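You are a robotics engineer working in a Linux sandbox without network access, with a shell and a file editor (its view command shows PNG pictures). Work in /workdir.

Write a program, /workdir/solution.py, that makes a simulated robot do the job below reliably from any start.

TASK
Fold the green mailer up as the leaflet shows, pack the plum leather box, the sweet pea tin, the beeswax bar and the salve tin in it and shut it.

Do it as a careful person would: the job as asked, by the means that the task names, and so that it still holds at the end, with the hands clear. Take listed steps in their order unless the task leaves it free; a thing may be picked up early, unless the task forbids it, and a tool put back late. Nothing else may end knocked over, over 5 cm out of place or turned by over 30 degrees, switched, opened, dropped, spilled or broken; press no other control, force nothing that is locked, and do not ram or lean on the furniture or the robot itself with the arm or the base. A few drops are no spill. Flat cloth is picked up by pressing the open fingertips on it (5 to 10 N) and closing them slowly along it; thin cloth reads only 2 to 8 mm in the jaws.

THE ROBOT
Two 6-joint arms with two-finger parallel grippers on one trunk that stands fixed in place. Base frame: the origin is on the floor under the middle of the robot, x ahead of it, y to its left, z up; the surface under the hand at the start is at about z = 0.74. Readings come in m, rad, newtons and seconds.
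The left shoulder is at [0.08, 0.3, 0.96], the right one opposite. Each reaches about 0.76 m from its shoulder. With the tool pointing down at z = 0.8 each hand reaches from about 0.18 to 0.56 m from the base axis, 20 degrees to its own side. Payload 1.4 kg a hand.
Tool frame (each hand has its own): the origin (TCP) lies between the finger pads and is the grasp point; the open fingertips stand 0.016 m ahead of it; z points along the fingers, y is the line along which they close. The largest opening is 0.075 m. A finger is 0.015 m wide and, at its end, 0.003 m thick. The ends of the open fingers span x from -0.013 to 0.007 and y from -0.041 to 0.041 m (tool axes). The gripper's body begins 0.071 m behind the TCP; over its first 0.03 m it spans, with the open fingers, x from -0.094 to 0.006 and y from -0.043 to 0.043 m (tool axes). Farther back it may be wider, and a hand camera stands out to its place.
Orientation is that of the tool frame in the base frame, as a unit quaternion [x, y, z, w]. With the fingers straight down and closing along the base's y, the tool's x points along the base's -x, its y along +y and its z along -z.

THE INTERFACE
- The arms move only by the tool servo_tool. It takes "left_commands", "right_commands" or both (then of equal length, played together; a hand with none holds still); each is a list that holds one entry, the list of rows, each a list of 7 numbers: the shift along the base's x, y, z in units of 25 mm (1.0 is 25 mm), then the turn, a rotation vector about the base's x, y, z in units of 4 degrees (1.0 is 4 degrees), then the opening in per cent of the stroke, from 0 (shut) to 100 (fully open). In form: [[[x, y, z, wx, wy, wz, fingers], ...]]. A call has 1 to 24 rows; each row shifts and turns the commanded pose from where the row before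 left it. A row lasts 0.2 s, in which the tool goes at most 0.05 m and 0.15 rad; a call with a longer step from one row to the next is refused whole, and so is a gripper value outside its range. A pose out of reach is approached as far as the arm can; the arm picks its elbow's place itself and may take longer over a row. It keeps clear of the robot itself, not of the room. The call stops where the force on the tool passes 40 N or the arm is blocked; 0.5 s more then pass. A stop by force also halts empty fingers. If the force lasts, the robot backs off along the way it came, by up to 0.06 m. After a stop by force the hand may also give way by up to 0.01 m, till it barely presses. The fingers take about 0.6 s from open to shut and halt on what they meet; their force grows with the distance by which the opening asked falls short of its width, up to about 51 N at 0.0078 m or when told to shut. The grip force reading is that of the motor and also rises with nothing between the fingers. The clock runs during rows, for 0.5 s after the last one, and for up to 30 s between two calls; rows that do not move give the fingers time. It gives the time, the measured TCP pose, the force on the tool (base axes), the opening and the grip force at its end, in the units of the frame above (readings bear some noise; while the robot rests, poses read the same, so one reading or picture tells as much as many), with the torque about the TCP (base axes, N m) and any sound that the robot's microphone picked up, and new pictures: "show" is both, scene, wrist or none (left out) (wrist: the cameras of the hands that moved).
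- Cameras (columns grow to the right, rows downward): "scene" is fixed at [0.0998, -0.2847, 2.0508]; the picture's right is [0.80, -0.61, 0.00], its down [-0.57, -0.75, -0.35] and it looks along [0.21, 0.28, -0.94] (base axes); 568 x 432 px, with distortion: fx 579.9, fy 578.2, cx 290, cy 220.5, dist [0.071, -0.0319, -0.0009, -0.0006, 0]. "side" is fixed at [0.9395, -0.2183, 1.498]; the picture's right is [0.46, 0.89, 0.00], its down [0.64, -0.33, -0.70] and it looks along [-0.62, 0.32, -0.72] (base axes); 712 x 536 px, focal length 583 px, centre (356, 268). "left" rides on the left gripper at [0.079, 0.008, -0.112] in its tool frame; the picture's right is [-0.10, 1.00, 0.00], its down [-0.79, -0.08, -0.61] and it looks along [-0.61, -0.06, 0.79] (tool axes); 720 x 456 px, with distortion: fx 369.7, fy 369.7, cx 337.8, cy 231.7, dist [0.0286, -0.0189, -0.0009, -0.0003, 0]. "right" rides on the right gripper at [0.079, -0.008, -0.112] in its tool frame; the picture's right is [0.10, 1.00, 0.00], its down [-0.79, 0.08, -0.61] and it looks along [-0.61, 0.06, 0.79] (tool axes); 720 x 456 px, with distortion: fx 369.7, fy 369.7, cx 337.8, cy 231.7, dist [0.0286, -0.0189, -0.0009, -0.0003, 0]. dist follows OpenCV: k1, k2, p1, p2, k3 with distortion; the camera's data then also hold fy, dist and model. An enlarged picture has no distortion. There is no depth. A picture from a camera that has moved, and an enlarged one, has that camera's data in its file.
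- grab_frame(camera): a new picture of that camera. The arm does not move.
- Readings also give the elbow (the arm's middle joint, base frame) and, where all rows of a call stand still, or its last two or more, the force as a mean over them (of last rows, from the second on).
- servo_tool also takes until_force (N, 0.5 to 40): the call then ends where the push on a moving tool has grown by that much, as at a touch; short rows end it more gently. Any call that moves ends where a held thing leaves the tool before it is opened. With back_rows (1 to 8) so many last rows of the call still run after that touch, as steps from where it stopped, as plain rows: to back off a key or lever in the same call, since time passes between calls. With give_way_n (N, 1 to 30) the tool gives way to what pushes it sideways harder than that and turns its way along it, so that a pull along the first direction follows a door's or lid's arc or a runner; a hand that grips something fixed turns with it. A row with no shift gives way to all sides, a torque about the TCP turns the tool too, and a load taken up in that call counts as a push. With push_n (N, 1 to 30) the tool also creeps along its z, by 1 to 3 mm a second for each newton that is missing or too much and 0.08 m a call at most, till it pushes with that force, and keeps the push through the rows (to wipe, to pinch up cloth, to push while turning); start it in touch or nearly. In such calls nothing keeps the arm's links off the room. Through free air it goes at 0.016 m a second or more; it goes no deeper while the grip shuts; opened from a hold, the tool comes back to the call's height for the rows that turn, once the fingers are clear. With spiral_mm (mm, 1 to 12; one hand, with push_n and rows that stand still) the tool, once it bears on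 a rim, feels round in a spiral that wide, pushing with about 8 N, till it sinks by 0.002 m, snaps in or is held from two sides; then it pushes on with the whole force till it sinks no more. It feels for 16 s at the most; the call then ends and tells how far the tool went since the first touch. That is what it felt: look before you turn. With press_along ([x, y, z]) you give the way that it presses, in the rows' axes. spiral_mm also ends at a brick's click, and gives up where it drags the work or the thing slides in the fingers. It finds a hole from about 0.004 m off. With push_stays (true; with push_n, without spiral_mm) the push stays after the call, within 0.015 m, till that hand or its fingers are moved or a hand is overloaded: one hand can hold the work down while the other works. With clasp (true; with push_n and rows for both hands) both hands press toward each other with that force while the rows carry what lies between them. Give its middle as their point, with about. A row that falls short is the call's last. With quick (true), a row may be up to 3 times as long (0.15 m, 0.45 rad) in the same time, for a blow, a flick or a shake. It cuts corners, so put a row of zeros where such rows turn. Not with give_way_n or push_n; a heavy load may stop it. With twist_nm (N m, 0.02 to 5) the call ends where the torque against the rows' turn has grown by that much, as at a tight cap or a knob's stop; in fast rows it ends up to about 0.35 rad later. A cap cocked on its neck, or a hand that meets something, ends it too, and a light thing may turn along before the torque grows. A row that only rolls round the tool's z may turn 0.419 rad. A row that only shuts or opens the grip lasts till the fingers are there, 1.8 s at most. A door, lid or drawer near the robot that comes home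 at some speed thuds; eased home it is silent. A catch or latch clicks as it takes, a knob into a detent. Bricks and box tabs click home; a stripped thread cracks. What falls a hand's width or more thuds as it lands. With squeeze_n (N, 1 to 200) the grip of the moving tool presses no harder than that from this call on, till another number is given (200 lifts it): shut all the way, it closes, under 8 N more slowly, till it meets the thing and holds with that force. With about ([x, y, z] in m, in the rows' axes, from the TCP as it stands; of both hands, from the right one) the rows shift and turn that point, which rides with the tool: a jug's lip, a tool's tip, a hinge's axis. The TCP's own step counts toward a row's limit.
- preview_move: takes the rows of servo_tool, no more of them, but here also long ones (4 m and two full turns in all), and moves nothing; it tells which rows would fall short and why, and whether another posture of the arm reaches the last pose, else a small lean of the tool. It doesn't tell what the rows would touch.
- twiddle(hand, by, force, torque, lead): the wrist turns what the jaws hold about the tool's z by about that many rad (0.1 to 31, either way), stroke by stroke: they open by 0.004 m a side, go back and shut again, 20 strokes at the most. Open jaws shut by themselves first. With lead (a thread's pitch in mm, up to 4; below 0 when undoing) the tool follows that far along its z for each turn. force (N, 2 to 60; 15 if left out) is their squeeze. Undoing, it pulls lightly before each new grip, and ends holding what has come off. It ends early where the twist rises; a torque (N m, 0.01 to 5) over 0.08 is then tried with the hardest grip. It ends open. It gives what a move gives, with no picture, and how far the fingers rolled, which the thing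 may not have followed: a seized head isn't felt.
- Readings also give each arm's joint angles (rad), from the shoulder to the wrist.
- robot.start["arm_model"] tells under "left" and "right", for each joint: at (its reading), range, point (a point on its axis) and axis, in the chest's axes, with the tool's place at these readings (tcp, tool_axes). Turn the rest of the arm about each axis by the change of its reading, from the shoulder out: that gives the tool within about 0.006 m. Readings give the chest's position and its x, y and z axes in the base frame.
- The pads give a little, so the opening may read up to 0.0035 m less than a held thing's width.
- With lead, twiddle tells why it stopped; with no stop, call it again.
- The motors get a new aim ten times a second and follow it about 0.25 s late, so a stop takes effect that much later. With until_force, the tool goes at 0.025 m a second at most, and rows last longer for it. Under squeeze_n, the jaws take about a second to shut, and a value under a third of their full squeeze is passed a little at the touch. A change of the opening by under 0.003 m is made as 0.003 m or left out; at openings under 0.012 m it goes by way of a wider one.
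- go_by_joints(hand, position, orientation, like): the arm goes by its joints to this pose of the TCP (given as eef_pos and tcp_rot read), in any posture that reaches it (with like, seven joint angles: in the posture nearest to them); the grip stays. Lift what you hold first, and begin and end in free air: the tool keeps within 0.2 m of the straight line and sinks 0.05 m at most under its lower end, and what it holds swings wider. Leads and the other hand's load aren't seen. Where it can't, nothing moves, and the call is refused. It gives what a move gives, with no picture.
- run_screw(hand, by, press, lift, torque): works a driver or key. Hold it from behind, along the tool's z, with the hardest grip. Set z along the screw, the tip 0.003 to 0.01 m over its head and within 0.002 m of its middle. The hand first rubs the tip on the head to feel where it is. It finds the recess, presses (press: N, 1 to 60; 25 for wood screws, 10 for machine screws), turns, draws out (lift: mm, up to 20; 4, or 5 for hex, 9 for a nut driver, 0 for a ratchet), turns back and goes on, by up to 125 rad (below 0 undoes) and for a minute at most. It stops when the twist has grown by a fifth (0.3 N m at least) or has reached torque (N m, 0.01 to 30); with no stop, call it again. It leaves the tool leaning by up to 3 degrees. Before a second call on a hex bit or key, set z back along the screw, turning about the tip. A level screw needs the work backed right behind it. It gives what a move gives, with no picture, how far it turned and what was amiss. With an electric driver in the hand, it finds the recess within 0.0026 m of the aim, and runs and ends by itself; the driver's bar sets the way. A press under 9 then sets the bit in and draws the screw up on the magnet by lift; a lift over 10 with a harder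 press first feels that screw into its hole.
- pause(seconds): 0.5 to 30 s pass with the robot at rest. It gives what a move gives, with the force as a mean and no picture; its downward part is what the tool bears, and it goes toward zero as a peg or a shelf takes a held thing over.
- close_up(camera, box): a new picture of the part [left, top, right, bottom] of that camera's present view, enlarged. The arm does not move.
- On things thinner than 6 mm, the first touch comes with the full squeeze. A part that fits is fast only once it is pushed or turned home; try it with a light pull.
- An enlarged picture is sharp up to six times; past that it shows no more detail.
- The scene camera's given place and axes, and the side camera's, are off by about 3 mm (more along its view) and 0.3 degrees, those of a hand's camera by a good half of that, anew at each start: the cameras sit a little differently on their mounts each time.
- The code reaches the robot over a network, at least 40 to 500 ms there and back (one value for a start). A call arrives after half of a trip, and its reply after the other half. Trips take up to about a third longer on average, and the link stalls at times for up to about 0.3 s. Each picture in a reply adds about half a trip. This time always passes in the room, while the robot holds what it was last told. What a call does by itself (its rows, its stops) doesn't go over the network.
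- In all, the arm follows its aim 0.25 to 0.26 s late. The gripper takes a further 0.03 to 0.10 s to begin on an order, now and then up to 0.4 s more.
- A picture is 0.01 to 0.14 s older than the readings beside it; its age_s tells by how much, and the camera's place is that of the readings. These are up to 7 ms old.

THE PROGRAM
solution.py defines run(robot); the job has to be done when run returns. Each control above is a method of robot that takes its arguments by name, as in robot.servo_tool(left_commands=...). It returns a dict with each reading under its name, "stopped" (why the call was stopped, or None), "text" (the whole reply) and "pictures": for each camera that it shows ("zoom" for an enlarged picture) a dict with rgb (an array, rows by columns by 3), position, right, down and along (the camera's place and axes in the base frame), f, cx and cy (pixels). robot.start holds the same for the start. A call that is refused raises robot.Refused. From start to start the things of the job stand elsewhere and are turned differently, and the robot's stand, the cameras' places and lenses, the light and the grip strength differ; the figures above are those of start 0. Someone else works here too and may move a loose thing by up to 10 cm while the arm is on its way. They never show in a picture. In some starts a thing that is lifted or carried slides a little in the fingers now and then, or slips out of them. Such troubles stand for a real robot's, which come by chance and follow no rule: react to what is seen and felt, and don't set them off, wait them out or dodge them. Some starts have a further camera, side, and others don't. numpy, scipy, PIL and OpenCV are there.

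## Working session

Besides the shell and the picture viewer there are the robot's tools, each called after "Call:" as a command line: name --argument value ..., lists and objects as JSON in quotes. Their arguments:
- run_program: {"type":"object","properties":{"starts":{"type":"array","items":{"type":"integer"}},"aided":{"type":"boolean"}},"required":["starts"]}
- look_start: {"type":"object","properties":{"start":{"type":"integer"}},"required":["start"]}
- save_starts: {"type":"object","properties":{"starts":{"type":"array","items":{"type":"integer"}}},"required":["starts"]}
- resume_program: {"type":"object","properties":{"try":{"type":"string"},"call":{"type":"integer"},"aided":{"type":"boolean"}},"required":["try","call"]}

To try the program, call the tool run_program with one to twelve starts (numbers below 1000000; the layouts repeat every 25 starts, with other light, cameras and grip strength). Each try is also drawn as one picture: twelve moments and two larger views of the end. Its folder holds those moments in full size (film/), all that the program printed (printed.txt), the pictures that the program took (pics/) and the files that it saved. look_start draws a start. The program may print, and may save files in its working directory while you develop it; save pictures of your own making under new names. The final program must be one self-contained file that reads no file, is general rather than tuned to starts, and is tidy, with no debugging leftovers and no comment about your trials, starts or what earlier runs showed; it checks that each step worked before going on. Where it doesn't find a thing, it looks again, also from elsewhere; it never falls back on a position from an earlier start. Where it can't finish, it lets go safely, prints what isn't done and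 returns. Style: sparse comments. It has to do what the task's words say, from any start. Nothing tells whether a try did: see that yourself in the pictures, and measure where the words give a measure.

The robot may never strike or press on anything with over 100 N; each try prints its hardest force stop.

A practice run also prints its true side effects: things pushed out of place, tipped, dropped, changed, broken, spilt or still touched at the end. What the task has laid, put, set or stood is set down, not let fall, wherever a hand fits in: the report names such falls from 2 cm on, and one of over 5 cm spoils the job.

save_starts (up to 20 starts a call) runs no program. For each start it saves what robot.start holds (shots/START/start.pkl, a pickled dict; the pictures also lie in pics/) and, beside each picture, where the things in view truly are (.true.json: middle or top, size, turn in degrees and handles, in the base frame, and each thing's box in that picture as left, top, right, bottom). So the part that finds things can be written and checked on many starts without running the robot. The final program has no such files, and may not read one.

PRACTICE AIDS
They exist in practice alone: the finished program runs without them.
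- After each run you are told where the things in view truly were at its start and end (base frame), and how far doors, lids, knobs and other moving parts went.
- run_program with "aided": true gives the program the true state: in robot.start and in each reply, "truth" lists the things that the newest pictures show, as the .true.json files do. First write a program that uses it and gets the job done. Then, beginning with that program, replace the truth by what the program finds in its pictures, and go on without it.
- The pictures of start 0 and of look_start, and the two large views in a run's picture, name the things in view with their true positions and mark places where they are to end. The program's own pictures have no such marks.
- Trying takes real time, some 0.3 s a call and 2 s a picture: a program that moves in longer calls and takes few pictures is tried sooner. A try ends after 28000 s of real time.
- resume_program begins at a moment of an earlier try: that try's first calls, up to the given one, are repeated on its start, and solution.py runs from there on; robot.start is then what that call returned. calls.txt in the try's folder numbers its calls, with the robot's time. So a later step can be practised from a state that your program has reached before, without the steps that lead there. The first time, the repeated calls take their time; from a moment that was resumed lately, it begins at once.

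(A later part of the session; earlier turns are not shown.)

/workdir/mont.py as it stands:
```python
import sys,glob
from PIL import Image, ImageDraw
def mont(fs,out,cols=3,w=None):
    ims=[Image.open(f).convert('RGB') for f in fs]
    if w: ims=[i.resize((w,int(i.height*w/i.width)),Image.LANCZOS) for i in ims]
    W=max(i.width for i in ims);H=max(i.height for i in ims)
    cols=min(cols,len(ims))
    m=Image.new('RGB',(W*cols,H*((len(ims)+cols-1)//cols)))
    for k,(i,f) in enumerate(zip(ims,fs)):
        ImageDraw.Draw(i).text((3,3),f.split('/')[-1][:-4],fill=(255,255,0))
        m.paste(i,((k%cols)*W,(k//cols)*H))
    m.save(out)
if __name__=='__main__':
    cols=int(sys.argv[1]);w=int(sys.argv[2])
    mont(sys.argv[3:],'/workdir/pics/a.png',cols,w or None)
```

```bash
cd /workdir; sed -n 276,392p src/g_work.py
```

```text
class Work(Hands):
    """The strokes that fold the card."""

    def edge_keys(self, fold, name, spot, way, finger, angles, force, depth, tilt, gap, bend=()):
        """Keys that push a panel's edge up; force, depth, tilt and gap are tables over the angle."""
        keys, start, sunk = [], angles[0], None
        for angle in angles:
            state = {fold: angle, **{other: max(self.belief.angles[other], min(0.8 * (angle - start), most)) for other, most in zip(bend, (24, 11))}}
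            edge = apply(panel_poses(np.eye(4), {**self.belief.angles, **state})[name], spot)
            u, z, sunk = edge @ way, edge[2], min(edge[2], 0.015) if sunk is None else sunk
            push, deep, lean, wide = (np.interp(angle, *table) for table in (force, depth, tilt, gap))
            need = crease(fold, angle, start)
            lift = max((need - push * z) / max(u - PANELS[fold].point @ way, 0.01), -0.3 * push)
            deep, lean = max(deep / 1000, sunk), rad(lean)
            u += (finger < 0) * (0.003 + 0.107 * deep) - deep * np.sin(lean)
            keys.append(Key(state, (u, max(z - deep * np.cos(lean), 0)), deg(lean), wide / 1000, (-push, lift)))
        return keys

    def plan_across(self, hand, way, finger, keys, places, leans, touched, supports=('floor',), signs=(1, -1), after=None):
        """The best stroke through the keys by the outer (1) or the inner (-1) finger.

        Places along the crease and pairs of first and last sideways leans come with what each costs."""
        M, first = self.belief.M, keys[0]
        out, along = M[:3, :3] @ way, M[:3, :3] @ np.cross(EZ, way)
        keys = [Key(first.state, first.tip + offset, first.tilt, first.gap, (0, 0)) for offset in ((0.011, 0.035), (0.011, 0))] + keys
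        shares = np.clip((np.array([max(key.state.values()) + sum(key.state.values()) for key in keys]) - 50) / 90, 0, 1)
        strokes, wish = [], []
        for (place, dislike), sign, (start, end, strain) in product(places, signs, leans):
            strokes.append([])
            wish.append(dislike + strain)
            for key, share in zip(keys, shares):
                lean = start + share * (end - start)
                R = rot(along, rad(key.tilt)) @ rot(out, rad(lean)) @ facing(-EZ, sign * along)
                tip = TIP + (0.006 * np.clip(-sign * lean / 4, -1, 1) * (1 - share), finger * sign * key.gap / 2, 0)
                strokes[-1].append(by_tip(R, M[:3, 3] + key.tip[0] * out + place * along + key.tip[1] * EZ, tip))
        pushes = [key.push[0] * out + key.push[1] * EZ for key in keys]
        stations = [Station(self.room(hand, key.state, touched * (k > 1)), key.gap, push) for k, (key, push) in enumerate(zip(keys, pushes))]
        wish = np.array(wish) + (after(hand, np.array(strokes)[:, -1]) if after else 0)
        best, worst = choose(hand, np.array(strokes), stations, wish)
        log('   across', hand, round(worst), round(wish[best], 1), str(list(product(places, signs, leans))[best]).replace('np.float64', ''))
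        if worst < TIGHT:
            entry, *path = (Aim(T, key.gap, push) for T, key, push in zip(strokes[best], keys, pushes))
            return self.held(worst + wish[best], hand, entry, path, [key.state for key in keys[1:]], supports)

    def meet(self, plan):
        """Set a finger against the edge; returns the rest of the stroke, moved to where the edge was felt."""
        hand, (beside, edge, *arc) = plan.hand, self.begin(plan)
        out = unit(beside.T[:3, 3] - edge.T[:3, 3])
        down = -2 * EZ * (apply(beside.T, TIP)[2] < TABLE_Z + 0.006)
        self.move({hand: [Aim(shifted(beside.T, 0.008 * EZ))]}, 0.012)
        self.settle([hand], 0.004)
        self.touch({hand: [Aim(beside.T, push=down)]})
        if not down.any():
            return [edge, *arc]
        self.move({hand: [Aim(edge.T, push=0.75 * down), Aim(edge.T, push=edge.push + down / 2)]}, 0.005)
        miss = self.arms[hand].T[:3, 3] - edge.T[:3, 3]
        log('   miss', (miss @ self.belief.M[:3, :3] * 1000).round(1))
        if abs(miss @ out) < 0.011:
            return [Aim(shifted(aim.T, miss), aim.gap, aim.push) for aim in arc]

    def leave(self, hand, out):
        T = self.arms[hand].aim.T
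        self.move({hand: [Aim(shifted(T, d * out + h * EZ)) for d, h in ((0.003, 0), (0.014, 0.012), (0.014, 0.03))]}, 0.015)

    def plan_pry(self, hand, wall):
        ear, way = f'{hand} {wall} ear', SIDE[hand] * EY
        keys = self.edge_keys(ear, ear, 0.1666 * way, way, 1, steps(0, 44, 9), ((0, 44), (5, 4.4)), ([0], [0]), ([0], [5]), ([0], [50]))
        places = [(SIDE[hand] * PANELS[wall].axis[1] * x, 0) for x in mm(88, 96, 104)]
        return self.plan_across(hand, way, 1, keys, places, [(a, a, (a / 3) ** 2) for a in range(-12, 13, 4)], [ear], ('floor', wall))

    def pry(self, plan, fold):
        """Lift a flat panel by the friction of a finger pad against its edge."""
        arc = self.meet(plan)
        if arc:
            self.belief.loosen(fold, rad(15))
            self.move({plan.hand: arc}, 0.009)
            self.report()
        self.leave(plan.hand, SIDE[plan.hand] * self.belief.M[:3, 1])

    def plan_grip(self, hand):
        """A grip on the front wall, from its present slant to upright."""
        M, s, now = self.belief.M, SIDE[hand], self.belief.angles['front']
        axis, angles = (PANELS['front'].point, EY), steps(max(now, min(now + 25, 62)), 87, 12)
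        strokes, wish = [], []
        for y, lean in product((45, 60, 75), (8, 16, 24)):
            upright = by_tip(rot(EX, -s * rad(lean)) @ facing(-EZ, s * EY), mm(-66.5, s * y, 41))
            arc = [hinge(*axis, rad(a - 90)) @ upright for a in angles]
            first = by_tip(arc[0][:3, :3], apply(hinge(*axis, rad(now - 90)) @ upright, TIP))
            strokes.append(M @ [shifted(first, -0.05 * first[:3, 2]), first, *arc])
            wish.append(((y - 60) / 10) ** 2 + ((lean - 16) / 5) ** 2)
        stations = [Station(self.room(hand, None, without, True), 0.04) for without in ([], ['front'])]
        stations += [Station(self.space({'front': a}, ['front']), 0, -CLAMP * EZ * (a > 86)) for a in angles]
        best, worst = choose(hand, np.array(strokes), stations, wish)
        log('   grip', hand, round(worst), best)
        if worst < TIGHT:
            entry, first, *arc = strokes[best]
            return Plan(worst, hand, Aim(entry, 0.04), [Aim(first, 0.04)] + [Aim(T, 0, -3 * EZ) for T in arc])

    def grip_front(self, plan):
        """Grip the front wall and stand it upright; this hand then holds the mailer."""
        hand, (first, shut, *arc) = plan.hand, self.begin(plan)
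        self.move({hand: [Aim(shifted(first.T, -0.03 * first.T[:3, 2]))]}, 0.012)
        self.settle([hand], 0.004)
        self.move({hand: [first]}, 0.012)
        self.move({hand: [Aim(first.T, 0.018), Aim(shut.T, 0, -EZ, 3)]}, rest=2, squeeze_n=40)
        self.let_go()
        self.arrange({OTHER[hand]: PARKED[OTHER[hand]]}, True)
        self.move({hand: arc + [Aim(arc[-1].T, 0, -CLAMP * EZ)]}, 0.008, 0.06)
        self.hold(hand, -0.045 * arc[-1].T[:3, 2], 'front')
        self.belief.set('front', rad(87), rad(3))

    def plan_bridge(self, hand):
        """The open fingers' slanted edges laid across both ears of one side, which holds the front and the back upright."""
        s, ear, now = SIDE[hand], f'{hand} back ear', self.belief.angles['back']
        angles, ears, gap = steps(now, 92, 10), [ear, f'{hand} front ear'], 0.067
        frames = [self.belief.poses({'back': a})[ear] for a in angles]
        options, strokes = list(product((36, 40, 45, 50), (-0.01, 0, 0.012), (-10, 0, 10))), []
```

```bash
cd /workdir; for s in 106 109 110 118 121 125 133 126 104; do echo == $s; grep -E "STEP|TROUBLE|   across|   bridge|   grip" runs/048_start$s/log.txt | cut -c1-150 | head -32; done | head -230
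```

```text
== 106
STEP 1 find the mailer 1 place [0. 0. 0.] None None
STEP 2 start the back wall 1 place [0.412 0.064 8.665] None None
   across left 0 0.0 (((-0.088), 0), 1, (0, 0, 0.0))
   across right 0 7.1 (((0.088), 0), -1, (8, 8, 7.111111111111111))
STEP 3 fold the back wall 1 place [0.389 0.071 0.851] None None
STEP 4 start the front wall 1 place [0.387 0.071 1.264] right None
   across left 0 0.0 (((0.088), 0), 1, (0, 0, 0.0))
   across right 0 0.0 (((-0.088), 0), -1, (0, 0, 0.0))
STEP 5 stand the front wall up 1 place [0.382 0.072 0.675] left ear
   grip right 44 5
STEP 6 fold the left front ear 1 place [0.381 0.074 2.054] right front
STEP 7 fold the left back ear 1 place [0.381 0.074 2.028] right front
STEP 8 raise the back wall 1 place [0.381 0.074 1.987] right front
STEP 9 brace the walls 1 place [0.381 0.074 1.949] right front
   bridge left 1 (45, -0.01, 10)
STEP 10 fold the right front ear 1 place [0.381 0.073 1.937] left ears
STEP 11 fold the right back ear 1 place [0.381 0.073 1.842] left ears
STEP 12 fold the right front ear 2 place [  0.356   0.08  -11.373] left ears
STEP 13 fold the right back ear 2 place [  0.357   0.08  -11.462] left ears
STEP 14 lift the right side 1 place [  0.357   0.08  -11.363] left ears
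   across right 147 7.2 (((0.008), 0), -1, (4, 32, 7.222222222222223))
TROUBLE NoPlan('no hand can get at the side') 
STEP 15 move the sweet pea tin aside 1 place [  0.36    0.079 -12.123] None None
STEP 16 start the front wall 2 place [  0.36    0.079 -12.123] None None
TROUBLE NoPlan('no hand can get at the front wall') 
STEP 17 start the front wall 3 place [  0.36    0.079 -12.139] None None
TROUBLE NoPlan('no hand can get at the front wall') 
STEP 18 start the front wall 4 place [  0.36    0.079 -12.136] None None
TROUBLE NoPlan('no hand can get at the front wall') 
STEP 19 start the front wall 5 place [  0.36    0.079 -12.137] None None
TROUBLE NoPlan('no hand can get at the front wall') 
== 109
STEP 1 find the mailer 1 place [0. 0. 0.] None None
STEP 2 start the back wall 1 place [ 0.374 -0.02  15.187] None None
   across right 0 0.0 (((0.088), 0), -1, (0, 0, 0.0))
STEP 3 fold the back wall 1 place [ 0.388 -0.01   2.197] None None
STEP 4 start the back wall 2 place [ 0.388 -0.009  2.177] right None
STEP 5 fold the back wall 2 place [ 0.39  -0.009  1.95 ] None None
STEP 6 start the back wall 3 place [ 0.389 -0.009  2.049] right None
   across left 1 0.0 (((-0.088), 0), 1, (0, 0, 0.0))
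TROUBLE Failure('the ear did not rise') 
STEP 7 start the back wall 4 place [ 0.389 -0.009  2.059] None None
   across left 0 0.0 (((-0.088), 0), 1, (0, 0, 0.0))
TROUBLE Failure('the ear did not rise') 
STEP 8 start the back wall 5 place [ 0.39  -0.009  2.068] None None
   across left 0 0.0 (((-0.088), 0), 1, (0, 0, 0.0))
STEP 9 fold the back wall 3 place [ 0.388 -0.009  2.875] None None
STEP 10 start the front wall 1 place [ 0.387 -0.01   2.61 ] left None
   across right 0 0.0 (((-0.088), 0), -1, (0, 0, 0.0))
   across left 0 0.0 (((0.088), 0), 1, (0, 0, 0.0))
STEP 11 stand the front wall up 1 place [ 0.39  -0.009  1.818] right ear
   grip left 0 4
STEP 12 fold the right front ear 1 place [ 0.391 -0.013  0.405] left front
STEP 13 fold the right back ear 1 place [ 0.392 -0.012  0.668] left front
STEP 14 fold the right back ear 2 place [0.405 0.007 7.678] left front
STEP 15 raise the back wall 1 place [0.404 0.006 7.406] left front
STEP 16 brace the walls 1 place [0.404 0.006 6.831] left front
   bridge right 16 (50, -0.01, -10)
STEP 17 fold the left front ear 1 place [0.404 0.006 6.736] right ears
STEP 18 fold the left back ear 1 place [0.404 0.006 6.754] right ears
STEP 19 lift the left side 1 place [0.404 0.006 6.96 ] right ears
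   across left 8 16.1 (((0.016), 0), 1, (-12, -16, 16.11111111111111))
STEP 20 lift the left side 2 place [0.404 0.006 6.932] right ears
   across left 137 17.0 (((0.016), 0), 1, (-12, -24, 17.0))
== 110
STEP 1 find the mailer 1 place [0. 0. 0.] None None
STEP 2 start the back wall 1 place [  0.368  -0.091 -13.978] None None
   across right 0 0.0 (((0.088), 0), -1, (0, 0, 0.0))
   across left 0 7.1 (((-0.088), 0), 1, (-8, -8, 7.111111111111111))
STEP 3 fold the back wall 1 place [ 0.396 -0.091 -1.3  ] None None
STEP 4 move the beeswax bar aside 1 place [ 0.393 -0.089 -0.934] right None
STEP 5 start the front wall 1 place [ 0.393 -0.089 -0.934] None None
   across right 0 0.0 (((-0.088), 0), -1, (0, 0, 0.0))
STEP 6 stand the front wall up 1 place [ 0.391 -0.09  -0.613] right ear
   grip left 0 4
STEP 7 fold the right front ear 1 place [ 0.391 -0.092 -1.817] left front
STEP 8 fold the right back ear 1 place [ 0.392 -0.092 -1.781] left front
STEP 9 raise the back wall 1 place [ 0.392 -0.091 -1.679] left front
STEP 10 brace the walls 1 place [ 0.391 -0.092 -1.643] left front
   bridge right 0 (45, -0.01, -10)
STEP 11 fold the left front ear 1 place [ 0.391 -0.091 -1.661] right ears
STEP 12 fold the left back ear 1 place [ 0.391 -0.092 -1.631] right ears
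STEP 13 lift the left side 1 place [ 0.391 -0.092 -1.642] right ears
   across left 63 7.2 (((0.016), 0), 1, (-4, -32, 7.222222222222223))
STEP 14 lift the left side 2 place [ 0.391 -0.093 -1.666] right ears
   across left 167 17.0 (((0.016), 0), 1, (-12, -24, 17.0))
TROUBLE NoPlan('no hand can get at the side') 
STEP 15 start the front wall 2 place [ 0.411 -0.085  4.475] None None
TROUBLE Failure('the grip missed the ear') 
STEP 16 stand the front wall up 2 place [ 0.411 -0.085  4.76 ] None None
   grip left 0 4
   grip right 0 4
STEP 17 brace the walls 2 place [ 0.407 -0.083  4.958] right front
   bridge left 113 (50, 0, -10)
TROUBLE NoPlan('no hand can get at the ears') 
STEP 18 shift the mailer 1 place [ 0.407 -0.083  4.956] right front
STEP 19 brace the walls 3 place [ 0.415 -0.089 -1.305] right front
== 118
STEP 1 find the mailer 1 place [0. 0. 0.] None None
STEP 2 start the back wall 1 place [  0.416   0.037 -12.452] None None
   across left 0 7.1 (((-0.088), 0), 1, (-8, -8, 7.111111111111111))
   across right 0 0.0 (((0.088), 0), -1, (0, 0, 0.0))
STEP 3 fold the back wall 1 place [ 0.391  0.032 -2.236] None None
STEP 4 start the front wall 1 place [ 0.391  0.032 -2.076] left None
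   across left 0 0.0 (((0.088), 0), 1, (0, 0, 0.0))
   across right 0 0.0 (((-0.088), 0), -1, (0, 0, 0.0))
STEP 5 stand the front wall up 1 place [ 0.388  0.031 -2.689] left ear
   grip right 23 0
STEP 6 fold the left front ear 1 place [ 0.39   0.033 -1.527] right front
STEP 7 fold the left back ear 1 place [ 0.39   0.033 -1.563] right front
STEP 8 raise the back wall 1 place [ 0.39   0.033 -1.588] right front
STEP 9 brace the walls 1 place [ 0.39   0.033 -1.633] right front
   bridge left 0 (45, -0.01, 10)
STEP 10 fold the right front ear 1 place [ 0.39   0.032 -1.658] left ears
STEP 11 take a new hold 1 place [ 0.39   0.033 -1.668] left ears
STEP 12 stand the front wall up 2 place [ 0.397  0.031 -4.301] None None
   grip left 0 4
   grip right 0 4
STEP 13 brace the walls 2 place [ 0.395  0.031 -3.646] right front
   bridge left 0 (45, -0.01, 10)
STEP 14 fold the right back ear 1 place [ 0.395  0.031 -3.646] left ears
STEP 15 fold the right back ear 2 place [  0.374   0.038 -14.664] left ears
STEP 16 lift the right side 1 place [  0.381   0.046 -13.865] left ears
   across right 149 18.8 (((-0.016), 0), -1, (12, 32, 18.77777777777778))
TROUBLE NoPlan('no hand can get at the side') 
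STEP 17 start the front wall 2 place [  0.385   0.041 -14.706] None None
TROUBLE NoPlan('no hand can get at the front wall') 
STEP 18 start the front wall 3 place [  0.385   0.041 -14.695] None None
TROUBLE NoPlan('no hand can get at the front wall') 
STEP 19 start the front wall 4 place [  0.385   0.041 -14.689] None None
== 121
STEP 1 find the mailer 1 place [0. 0. 0.] None None
STEP 2 start the back wall 1 place [ 0.358 -0.018 -1.771] None None
   across right 0 0.0 (((0.088), 0), -1, (0, 0, 0.0))
STEP 3 fold the back wall 1 place [ 0.386 -0.011  2.681] None None
STEP 4 start the back wall 2 place [ 0.386 -0.011  2.7  ] right None
STEP 5 fold the back wall 2 place [ 0.388 -0.009  1.66 ] None None
STEP 6 start the front wall 1 place [ 0.386 -0.01   1.235] left None
   across right 0 0.0 (((-0.088), 0), -1, (0, 0, 0.0))
STEP 7 stand the front wall up 1 place [ 0.387 -0.012  0.269] right ear
   grip left 0 4
STEP 8 fold the right front ear 1 place [ 0.385 -0.014 -0.907] left front
STEP 9 fold the right back ear 1 place [ 0.386 -0.014 -0.855] left front
STEP 10 raise the back wall 1 place [ 0.386 -0.014 -0.77 ] left front
STEP 11 brace the walls 1 place [ 0.386 -0.014 -0.754] left front
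   bridge right 28 (45, 0, 0)
STEP 12 fold the left front ear 1 place [ 0.386 -0.014 -0.689] right ears
STEP 13 fold the left back ear 1 place [ 0.386 -0.014 -0.654] right ears
STEP 14 fold the left back ear 2 place [ 0.392 -0.019 -3.408] right ears
STEP 15 take a new hold 1 place [ 0.401 -0.022 -7.318] right ears
STEP 16 stand the front wall up 2 place [ 0.406 -0.022 -5.781] None None
   grip left 0 4
   grip right 0 4
STEP 17 fold the left back ear 3 place [ 0.402 -0.021 -6.244] right front
STEP 18 raise the back wall 2 place [ 0.402 -0.021 -6.202] right front
STEP 19 brace the walls 2 place [ 0.402 -0.021 -6.122] right front
   bridge left 30 (45, 0, 0)
STEP 20 lift the right side 1 place [ 0.402 -0.021 -6.101] left ears
   across right 16 18.8 (((-0.016), 0), -1, (12, 32, 18.77777777777778))
STEP 21 lift the right side 2 place [ 0.402 -0.021 -6.177] left ears
   across right 140 18.8 (((-0.016), 0), -1, (12, 32, 18.77777777777778))
TROUBLE NoPlan('no hand can get at the side') 
STEP 22 start the front wall 2 place [  0.418  -0.027 -11.161] None None
== 125
STEP 1 find the mailer 1 place [0. 0. 0.] None None
STEP 2 start the back wall 1 place [ 0.306  0.089 24.795] None None
   across left 0 0.0 (((-0.088), 0), 1, (0, 0, 0.0))
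   across right 0 7.1 (((0.088), 0), -1, (8, 8, 7.111111111111111))
STEP 3 fold the back wall 1 place [0.385 0.091 1.648] None None
STEP 4 start the front wall 1 place [0.384 0.091 1.881] right None
   across left 0 0.0 (((0.088), 0), 1, (0, 0, 0.0))
STEP 5 stand the front wall up 1 place [0.388 0.091 2.971] left ear
   grip right 0 4
STEP 6 fold the left front ear 1 place [0.387 0.094 4.271] right front
STEP 7 fold the left back ear 1 place [0.388 0.093 3.396] right front
STEP 8 raise the back wall 1 place [0.389 0.093 3.396] right front
STEP 9 brace the walls 1 place [0.389 0.093 3.353] right front
   bridge left 0 (45, -0.01, 10)
STEP 10 fold the right front ear 1 place [0.389 0.093 3.337] left ears
STEP 11 fold the right back ear 1 place [0.388 0.093 3.312] left ears
STEP 12 lift the right side 1 place [0.388 0.093 3.306] left ears
   across right 29 16.1 (((-0.016), 0), -1, (12, 16, 16.11111111111111))
STEP 13 lift the right side 2 place [0.388 0.093 3.24 ] left ears
   across right 155 17.0 (((-0.016), 0), -1, (12, 24, 17.0))
TROUBLE NoPlan('no hand can get at the side') 
STEP 14 start the front wall 2 place [0.388 0.093 3.276] None None
TROUBLE Failure('the grip missed the ear') 
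STEP 15 stand the front wall up 2 place [0.387 0.093 3.993] None None
   grip left 5 7
   grip right 0 4
STEP 16 brace the walls 2 place [0.384 0.095 4.197] right front
   bridge left 0 (45, -0.01, 10)
STEP 17 lift the right side 3 place [0.384 0.095 4.168] left ears
   across right 3 17.0 (((-0.016), 0), -1, (12, 24, 17.0))
STEP 18 take a new hold 1 place [0.385 0.095 4.19 ] left ears
STEP 19 stand the front wall up 3 place [0.386 0.095 3.525] None None
== 133
STEP 1 find the mailer 1 place [0. 0. 0.] None None
STEP 2 move the beeswax bar aside 1 place [  0.43   -0.128 -10.741] None None
STEP 3 start the back wall 1 place [  0.43   -0.128 -10.741] None None
   across right 0 0.0 (((0.088), 0), -1, (0, 0, 0.0))
STEP 4 fold the back wall 1 place [ 0.388 -0.029  0.808] None None
STEP 5 fold the back wall 2 place [ 0.388 -0.029  0.749] right None
STEP 6 start the front wall 1 place [ 0.387 -0.029  0.549] left None
   across right 0 0.0 (((-0.088), 0), -1, (0, 0, 0.0))
   across left 0 0.0 (((0.088), 0), 1, (0, 0, 0.0))
STEP 7 stand the front wall up 1 place [ 0.389 -0.032 -1.049] right ear
   grip left 0 4
STEP 8 fold the right front ear 1 place [ 0.388 -0.032 -2.542] left front
STEP 9 fold the right back ear 1 place [ 0.388 -0.032 -2.442] left front
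STEP 10 raise the back wall 1 place [ 0.388 -0.032 -2.351] left front
STEP 11 brace the walls 1 place [ 0.388 -0.032 -2.351] left front
   bridge right 39 (45, 0, 0)
STEP 12 fold the left front ear 1 place [ 0.388 -0.032 -2.34 ] right ears
STEP 13 fold the left back ear 1 place [ 0.388 -0.032 -2.241] right ears
STEP 14 fold the left back ear 2 place [ 0.367 -0.04   8.924] right ears
STEP 15 fold the left back ear 3 place [ 0.347 -0.058 22.311] right ears
STEP 16 lift the left side 1 place [ 0.348 -0.058 22.223] right ears
   across left 192 10.8 (((-0.016), 0), 1, (4, -32, 10.777777777777779))
TROUBLE NoPlan('no hand can get at the side') 
STEP 17 start the front wall 2 place [ 0.349 -0.058 22.35 ] None None
TROUBLE NoPlan('no hand can get at the front wall') 
STEP 18 start the front wall 3 place [ 0.349 -0.058 22.335] None None
TROUBLE NoPlan('no hand can get at the front wall') 
STEP 19 start the front wall 4 place [ 0.349 -0.058 22.335] None None
TROUBLE NoPlan('no hand can get at the front wall') 
STEP 20 start the front wall 5 place [ 0.349 -0.058 22.333] None None
TROUBLE NoPlan('no hand can get at the front wall') 
== 126
```

```bash
cd /workdir; awk '/^STEP 10 /,/^STEP 15 /' runs/048_start106/log.txt | cut -c1-260; echo; awk '/^STEP 13 /,/^STEP 16 /' runs/048_start133/log.txt | cut -c1-260
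```

```text
STEP 10 fold the right front ear 1 place [0.381 0.073 1.937] left ears
CHECKPOINT 10 163 t=281.1 12:28:54 cpu 64
164 293s r [-109, -132, 81] e[-13, 27, 37] F[4, 2, -1] g0  
165 298s r [-96, -156, 45] e[-1, 1, -1] F[1, 1, 3] g0  
   LOOK [118, 106] 166 298s dM [3.5, -0.2] 0.1  Lbe:81 Lfe:85 Ltop:1 Lwing:1 Rbe:-2? Rfe:1 back:92 front:84 lid:1
167 300s r [-78, -149, 37] e[-2, 1, -1] F[-3, -2, 2] g0  
168 303s r [-54, -63, 40] e[-5, 1, 0] F[-2, -2, 2] g0  
   MID 169 303s dM [3.5, -0.2] 0.1  Lbe:81 Lfe:85 Ltop:1 Lwing:1 Rbe:-2? Rfe:165(1) back:92 front:84 lid:1
      force right [-1.1 -1.6  0.9] ff [-1.4  0.6 -0.1]
170 305s r [-30, -138, 59] e[-1, 1, 2] F[3, 2, -3] g0  
   LOOK [616, 492] 174 305s dM [2.7, -1.4] 0.2  Lbe:81 Lfe:85 Ltop:1? Lwing:1 Rbe:-2 Rfe:88 back:92? front:84 lid:1?
STEP 11 fold the right back ear 1 place [0.381 0.073 1.842] left ears
CHECKPOINT 11 174 t=305.4 12:31:05 cpu 70
175 316s r [90, -157, 34] e[-2, 1, -1] F[1, -1, 1] g0  
   LOOK [102, 91] 176 316s dM [3.1, -0.9] 0.0  Lbe:81 Lfe:85 Ltop:1? Lwing:1 Rbe:-2 Rfe:88? back:92? front:84 lid:1?
177 318s r [72, -149, 27] e[-2, 0, -1] F[5, 0, -3] g0  
178 322s r [78, -96, 27] e[31, -29, 0] F[3, -10, 4] g0  
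   MID 179 322s dM [4.2, 0.0] 1.0  Lbe:82 Lfe:85 Ltop:1? Lwing:1 Rbe:51(-2) Rfe:88 back:92 front:84 lid:1?
      force right [ 1.3 11.  -3.3] ff [1.4 0.6 0. ]
180 325s r [22, -134, 46] e[-3, -1, 0] F[0, 1, -3] g0  
   LOOK [588, 373] 184 325s dM [2.0, -0.6] 0.4  Lbe:83 Lfe:110 Linner:-0?(4) Louter:-0(-11) Ltop:1?(3) Lwing:1(-8) Rbe:40(56) Rfe:88?(16) Rwing:-4(8) back:92 front:84? tuck:-0?(-3)
STEP 12 fold the right front ear 2 place [  0.356   0.08  -11.373] left ears
CHECKPOINT 12 184 t=325.1 12:33:03 cpu 83
185 343s r [-30, -180, 90] e[47, -10, 9] F[5, -1, -2] g0  
186 348s r [-77, -170, 82] e[-1, 0, 0] F[-2, -3, 1] g0  
   LOOK [242, 142] 187 348s dM [0.8, -0.6] 0.3  Lbe:83 Lfe:110 Linner:-0?(4) Louter:-0(-12) Ltop:1?(3) Lwing:1 Rbe:40?(56) Rfe:88(16) Rwing:-4?(8) back:92 front:84 tuck:-0?(-3)
188 350s r [-64, -150, 39] e[-2, -1, 0] F[-2, -4, 2] g0  
189 353s r [-54, -62, 42] e[-5, 2, 1] F[-2, -3, 1] g0  
   MID 190 353s dM [1.8, -0.4] 0.3  Lbe:83 Lfe:110 Linner:-0?(4) Louter:-0(-12) Ltop:1?(3) Lwing:1 Rbe:40(56) Rfe:164(16) Rwing:-4?(8) back:92 front:84 tuck:-0?(-3)
      force right [-0.4 -1.5  1. ] ff [-1.4  0.6 -0.1]
191 355s r [-32, -138, 58] e[-1, 1, 1] F[2, 4, -3] g0  
   LOOK [749, 547] 195 355s dM [2.6, -0.4] 0.5  Lbe:83 Lfe:110 Linner:-0?(2) Louter:-0(-2) Ltop:1? Lwing:1 Rbe:40 Rfe:92(86) Rwing:-4? back:92 front:84?
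STEP 13 fold the right back ear 2 place [  0.357   0.08  -11.462] left ears
CHECKPOINT 13 195 t=355.4 12:35:18 cpu 90
196 369s r [48, -196, 88] e[-10, -49, 46] F[-2, -2, 2] g0  
197 371s r [55, -148, 41] e[-3, -1, 0] F[-2, -2, 4] g0  
   LOOK [90, 86] 198 371s dM [3.3, 0.4] 0.5  Lbe:83 Lfe:110 Linner:-0?(2) Louter:-0(-2) Ltop:1? Lwing:1 Rbe:40 Rfe:92(86) Rwing:-4 back:92 front:84?
199 373s r [43, -144, 28] e[0, 0, 0] F[1, -2, 4] g0  
200 375s r [46, -65, 29] e[1, 0, 2] F[-2, -2, 4] g0  
   MID 201 375s dM [3.3, 0.4] 0.5  Lbe:83 Lfe:110 Linner:-0?(2) Louter:0(-2) Ltop:1? Lwing:1 Rbe:160(41) Rfe:92(86) Rwing:-4 back:92 front:84?
      force right [0.8 0.7 0. ] ff [1.4 0.6 0. ]
202 378s r [23, -141, 42] e[0, 1, 1] F[1, 3, -4] g0  
   LOOK [644, 481] 206 378s dM [2.2, -0.7] 0.4  Lbe:83 Lfe:110 Linner:-0?(2) Louter:-0(-2) Ltop:1? Lwing:1 Rbe:101 Rfe:92 Rwing:-4 back:92? front:84?
STEP 14 lift the right side 1 place [  0.357   0.08  -11.363] left ears
CHECKPOINT 14 206 t=378.0 12:36:53 cpu 96
   across right 147 7.2 (((0.008), 0), -1, (4, 32, 7.222222222222223))
TROUBLE NoPlan('no hand can get at the side') 
207 385s l [19, 70, 102] e[0, -1, 2] F[0, 0, -2] g67  
   LOOK [898, 831] 211 385s dM [2.3, -1.3] 0.1  Lbe:82 Lfe:87 Linner:-0?(2) Ltop:1? Lwing:1 Rbe:86 Rfe:92 Rwing:-4 back:92?(75) front:84?(51)
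STEP 15 move the sweet pea tin aside 1 place [  0.36    0.079 -12.123] None None

STEP 13 fold the left back ear 1 place [ 0.388 -0.032 -2.241] right ears
CHECKPOINT 13 196 t=347.3 12:32:01 cpu 75
197 356s l [86, 174, 37] e[-1, 0, -1] F[5, 1, -2] g0  
   LOOK [65, 59] 198 356s dM [2.6, -0.2] 0.3  Lbe:-4 Lfe:85? Lwing:1 Rbe:82(84) Rfe:87(89) Rwing:1 back:92? front:86 lid:1?
199 358s l [79, 150, 28] e[0, 1, 0] F[4, 0, -2] g0  
200 361s l [77, 95, 30] e[32, 28, 3] F[3, 10, 3] g0  
   MID 201 361s dM [4.7, -2.1] -1.7  Lbe:48(-4) Lfe:85 Lwing:1 Rbe:82 Rfe:85(89) Rwing:1 back:92? front:86 lid:1?
      force left [  1.6 -10.8  -3.1] ff [ 1.4 -0.6  0. ]
202 364s l [26, 136, 48] e[1, 2, 1] F[-1, -2, -2] g0  
   LOOK [539, 425] 206 364s dM [0.5, 0.7] 0.1  Lbe:41 Lfe:85? Lwing:-1 Rbe:82(84) Rfe:106(89) Rwing:1 back:92 front:88 lid:1?
STEP 14 fold the left back ear 2 place [ 0.367 -0.04   8.924] right ears
CHECKPOINT 14 206 t=363.9 12:33:51 cpu 87
207 380s l [51, 160, 35] e[-1, -1, 0] F[2, 1, -3] g0  
   LOOK [96, 89] 208 380s dM [0.1, 0.8] 0.2  Lbe:41 Lfe:85(87) Lwing:-1 Rbe:82(84) Rfe:106(89) Rwing:1 back:92? front:88? lid:1?
209 382s l [43, 143, 28] e[1, 0, 1] F[0, 1, 3] g0  
210 384s l [73, 97, 17] e[28, 30, -10] F[-2, 13, 6] g0  
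   MID 211 384s dM [1.8, -1.5] -0.8  Lbe:51(41) Lfe:85(87) Lwing:-1 Rbe:82(84) Rfe:106(89) Rwing:1 back:92 front:88? lid:1?
      force left [  1.8 -12.9  -3.7] ff [ 1.4 -0.6  0.1]
212 387s l [22, 141, 42] e[1, 1, 1] F[2, -2, -4] g0  
   LOOK [656, 447] 216 387s dM [0.3, 1.0] 0.7  Lbe:42 Lfe:85? Linner:-0?(-2) Ltop:0(3) Lwing:-1 Rbe:83(86) Rfe:125(87) Router:0(50) Rwing:1(-1) back:92 front:88?
STEP 15 fold the left back ear 3 place [ 0.347 -0.058 22.311] right ears
CHECKPOINT 15 216 t=386.6 12:35:33 cpu 100
218 404s l [55, 187, 52] e[8, 30, 11] F[3, 0, -3] g0  
219 407s l [47, 158, 43] e[0, 1, 1] F[1, 2, 4] g0  
   LOOK [208, 163] 220 407s dM [0.9, 1.3] 0.6  Lbe:42 Lfe:85? Linner:-0(-2) Ltop:0(2) Lwing:-1 Rbe:83(86) Rfe:125(87) Router:0(50) Rwing:1 back:92 front:88?(89)
221 409s l [41, 144, 27] e[0, 1, 0] F[-1, 3, 2] g0  
222 412s l [47, 83, 16] e[3, 17, -11] F[-3, 4, 2] g0  
   MID 223 412s dM [0.9, 1.3] -0.4  Lbe:154(43) Lfe:86 Linner:-0(-2) Ltop:0(2) Lwing:-1? Rbe:83(86) Rfe:125(87) Router:0(50) Rwing:1 back:92 front:88?(89)
      force left [ 1.4 -4.2 -0.8] ff [ 1.4 -0.6  0.1]
224 414s l [23, 141, 41] e[-1, 1, 0] F[0, -3, -3] g0  
   LOOK [804, 607] 228 414s dM [-0.6, 1.2] -0.2  Lbe:101 Lfe:78 Linner:-0(-2) Ltop:0(2) Lwing:-1 Rbe:83(86) Rfe:125(87) Rtop:-0?(2) Rwing:1 back:92 front:88?
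STEP 16 lift the left side 1 place [ 0.348 -0.058 22.223] right ears
```

```bash
cd /workdir; for s in 126 104; do echo == $s; grep -E "STEP|TROUBLE|END" runs/048_start$s/log.txt | cut -c1-110 ; done; cat sm.py | head -40; cat pp.py
```

```text
== 126
STEP 1 find the mailer 1 place [0. 0. 0.] None None
STEP 2 move the salve tin aside 1 place [  0.304   0.021 -24.597] None None
STEP 3 start the back wall 1 place [  0.304   0.021 -24.597] None None
STEP 4 fold the back wall 1 place [ 0.386  0.01  -2.758] None None
STEP 5 fold the back wall 2 place [ 0.382  0.011 -1.757] right None
STEP 6 start the front wall 1 place [ 0.381  0.011 -1.517] right None
STEP 7 stand the front wall up 1 place [ 0.382  0.014 -0.004] left ear
STEP 8 fold the left front ear 1 place [0.381 0.016 1.347] right front
STEP 9 fold the left back ear 1 place [0.381 0.016 1.359] right front
STEP 10 raise the back wall 1 place [0.381 0.016 1.341] right front
STEP 11 brace the walls 1 place [0.381 0.016 1.263] right front
STEP 12 fold the right front ear 1 place [0.381 0.016 1.255] left ears
STEP 13 fold the right back ear 1 place [0.381 0.016 1.231] left ears
STEP 14 lift the right side 1 place [0.381 0.016 1.134] left ears
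STEP 15 lift the right side 2 place [0.381 0.016 1.12 ] left ears
STEP 16 lift the right side 3 place [0.381 0.015 1.099] left ears
STEP 17 fold the right side 1 place [0.381 0.016 1.072] left ears
STEP 18 lift the left side 1 place [0.381 0.016 1.095] right side
STEP 19 lift the left side 2 place [0.381 0.015 1.443] right side
STEP 20 lift the left side 3 place [0.381 0.015 1.402] right side
STEP 21 lift the left side 4 place [0.381 0.015 1.502] right side
STEP 22 fold the left side 1 place [0.381 0.014 1.746] right side
STEP 23 centre the box 1 place [0.38  0.014 1.874] left side
STEP 24 pack item 1 of 4 1 place [ 0.406 -0.001 -0.159] left side
STEP 25 pack item 2 of 4 1 place [ 0.406 -0.001 -0.123] None None
STEP 26 pack item 3 of 4 1 place [ 0.405 -0.002 -0.223] None None
STEP 27 pack item 4 of 4 1 place [ 0.406 -0.002 -0.096] None None
STEP 28 check the contents 1 place [ 0.405 -0.001 -0.036] None None
STEP 29 centre the packed box 1 place [ 0.406 -0.001  0.041] None None
STEP 30 fold the tuck 1 place [ 0.406 -0.001  0.041] None None
STEP 31 fold the left wing 1 place [ 0.407 -0.001 -0.434] right side
STEP 32 fold the right wing 1 place [ 0.407 -0.001 -0.185] right side
STEP 33 crease the lid 1 place [ 0.408 -0.    -0.635] left side
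STEP 34 shut the lid 1 place [ 0.409  0.    -0.511] left back
STEP 35 shut the lid 2 place [ 0.405 -0.001  1.505] None None
STEP 36 shut the lid 3 place [ 0.402 -0.001  1.357] None None
STEP 37 shut the lid 4 place [ 0.399 -0.001  1.48 ] None None
STEP 38 shut the lid 5 place [ 0.396 -0.001  1.53 ] None None
END 13:33:49 cpu 217
== 104
STEP 1 find the mailer 1 place [0. 0. 0.] None None
STEP 2 start the back wall 1 place [ 0.303 -0.002 -3.976] None None
STEP 3 fold the back wall 1 place [ 0.386 -0.008  2.512] None None
STEP 4 start the back wall 2 place [ 0.385 -0.008  2.499] right None
STEP 5 fold the back wall 2 place [ 0.388 -0.008  1.439] None None
STEP 6 start the front wall 1 place [ 0.386 -0.009  0.957] left None
STEP 7 stand the front wall up 1 place [ 0.385 -0.01   0.114] right ear
STEP 8 fold the right front ear 1 place [ 0.384 -0.014 -0.764] left front
STEP 9 fold the right back ear 1 place [ 0.384 -0.014 -0.75 ] left front
STEP 10 raise the back wall 1 place [ 0.384 -0.014 -0.673] left front
STEP 11 brace the walls 1 place [ 0.384 -0.014 -0.733] left front
STEP 12 fold the left front ear 1 place [ 0.384 -0.013 -0.718] right ears
STEP 13 fold the left back ear 1 place [ 0.383 -0.014 -0.682] right ears
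STEP 14 lift the left side 1 place [ 0.383 -0.013 -0.468] right ears
STEP 15 lift the left side 2 place [ 0.383 -0.014 -0.377] right ears
STEP 16 lift the left side 3 place [ 0.383 -0.014 -0.432] right ears
STEP 17 fold the left side 1 place [ 0.383 -0.014 -0.363] right ears
STEP 18 lift the right side 1 place [ 0.382 -0.014  0.136] left side
STEP 19 lift the right side 2 place [ 0.382 -0.014  0.052] left side
STEP 20 lift the right side 3 place [ 0.382 -0.013  0.094] left side
STEP 21 fold the right side 1 place [ 0.382 -0.013  0.076] left side
STEP 22 centre the box 1 place [ 0.382 -0.014 -0.263] right side
STEP 23 pack item 1 of 4 1 place [0.408 0.    0.319] right side
STEP 24 pack item 2 of 4 1 place [ 0.407 -0.002  0.595] None None
STEP 25 pack item 3 of 4 1 place [ 0.408 -0.003  0.53 ] None None
STEP 26 pack item 4 of 4 1 place [ 0.406 -0.003  0.359] None None
STEP 27 pack item 4 of 4 2 place [ 0.406 -0.003  0.359] None None
STEP 28 check the contents 1 place [ 0.406 -0.004  0.449] None None
STEP 29 centre the packed box 1 place [ 0.406 -0.003  0.392] None None
STEP 30 fold the tuck 1 place [ 0.406 -0.003  0.392] None None
STEP 31 fold the left wing 1 place [ 0.408 -0.004  0.014] right side
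STEP 32 fold the right wing 1 place [ 0.406 -0.004  0.627] right side
STEP 33 crease the lid 1 place [ 0.405 -0.004  0.201] left side
STEP 34 shut the lid 1 place [ 0.404 -0.004  0.031] right back
STEP 35 shut the lid 2 place [ 0.402 -0.002 -1.243] None None
STEP 36 shut the lid 3 place [ 0.399 -0.002 -0.57 ] None None
STEP 37 shut the lid 4 place [ 0.396 -0.002 -0.319] None None
STEP 38 shut the lid 5 place [ 0.394 -0.002 -1.188] None None
END 13:45:22 cpu 217
"""sm.py RUN [from_step [to_step]] : steps with the last look of each;  -v: all lines"""
import sys,re
v='-v' in sys.argv; a=[x for x in sys.argv[1:] if x!='-v']; lo=int(a[1]) if len(a)>1 else 0; hi=int(a[2]) if len(a)>2 else 999 if len(a)<2 or not v else lo
def thin(l):
    l=re.sub(r' \S+:-?[012]\??(?= |$)','',l); l=re.sub(r' [LR](outer|top|inner):(88|89|90|91|92)\??(?= |$)','',l) if not v else l
    return re.sub(r'\s+',' ',l.replace(', ',',').replace('; the commanded pose is now the measured',''))[:200]
k=0; last=None; out=[]
for l in open(f'runs/{a[0]}/log.txt'):
    l=l.rstrip()
    if l.startswith('STEP'):
        if last and not v: out[-1]+=' => '+last
        last=None; k=int(l.split()[1])
        if lo<=k<=hi: out.append(thin(l[5:]) if v else re.sub(r' place.*','',l[5:]))
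    elif lo<=k<=hi and k:
        if v:
            if not l.startswith('CHECKP'): out.append('  '+thin(l))
        elif 'LOOK' in l: last=thin(re.sub(r'.*LOOK \[.*?\] \d+ ','',l))
        elif l.startswith(('TROUBLE','RESULT')): out[-1]+=' !!'+thin(l[8:])[:70]
if last and not v: out[-1]+=' => '+last
print('\n'.join(out))
"""pp.py RUN COLS W call... : montage of the pictures that these calls took"""
import sys,glob,subprocess
run=sys.argv[1]; P=[p for p in sorted(glob.glob(f'runs/{run}/pics/*.png'),key=lambda p:int(p.split('/')[-1].split('_')[0])) if '/000_' not in p]
C=[int(l.split()[0]) for l in open(f'runs/{run}/calls.txt') if l[0].isdigit() and l.split()[-1] in('close_up','grab_frame')]
C=C[-len(P):]
F=[P[C.index(int(n))] for n in sys.argv[4:]]; print(len(C),len(P),F)
subprocess.run(['python3','mont.py',*sys.argv[2:4],*F])
```

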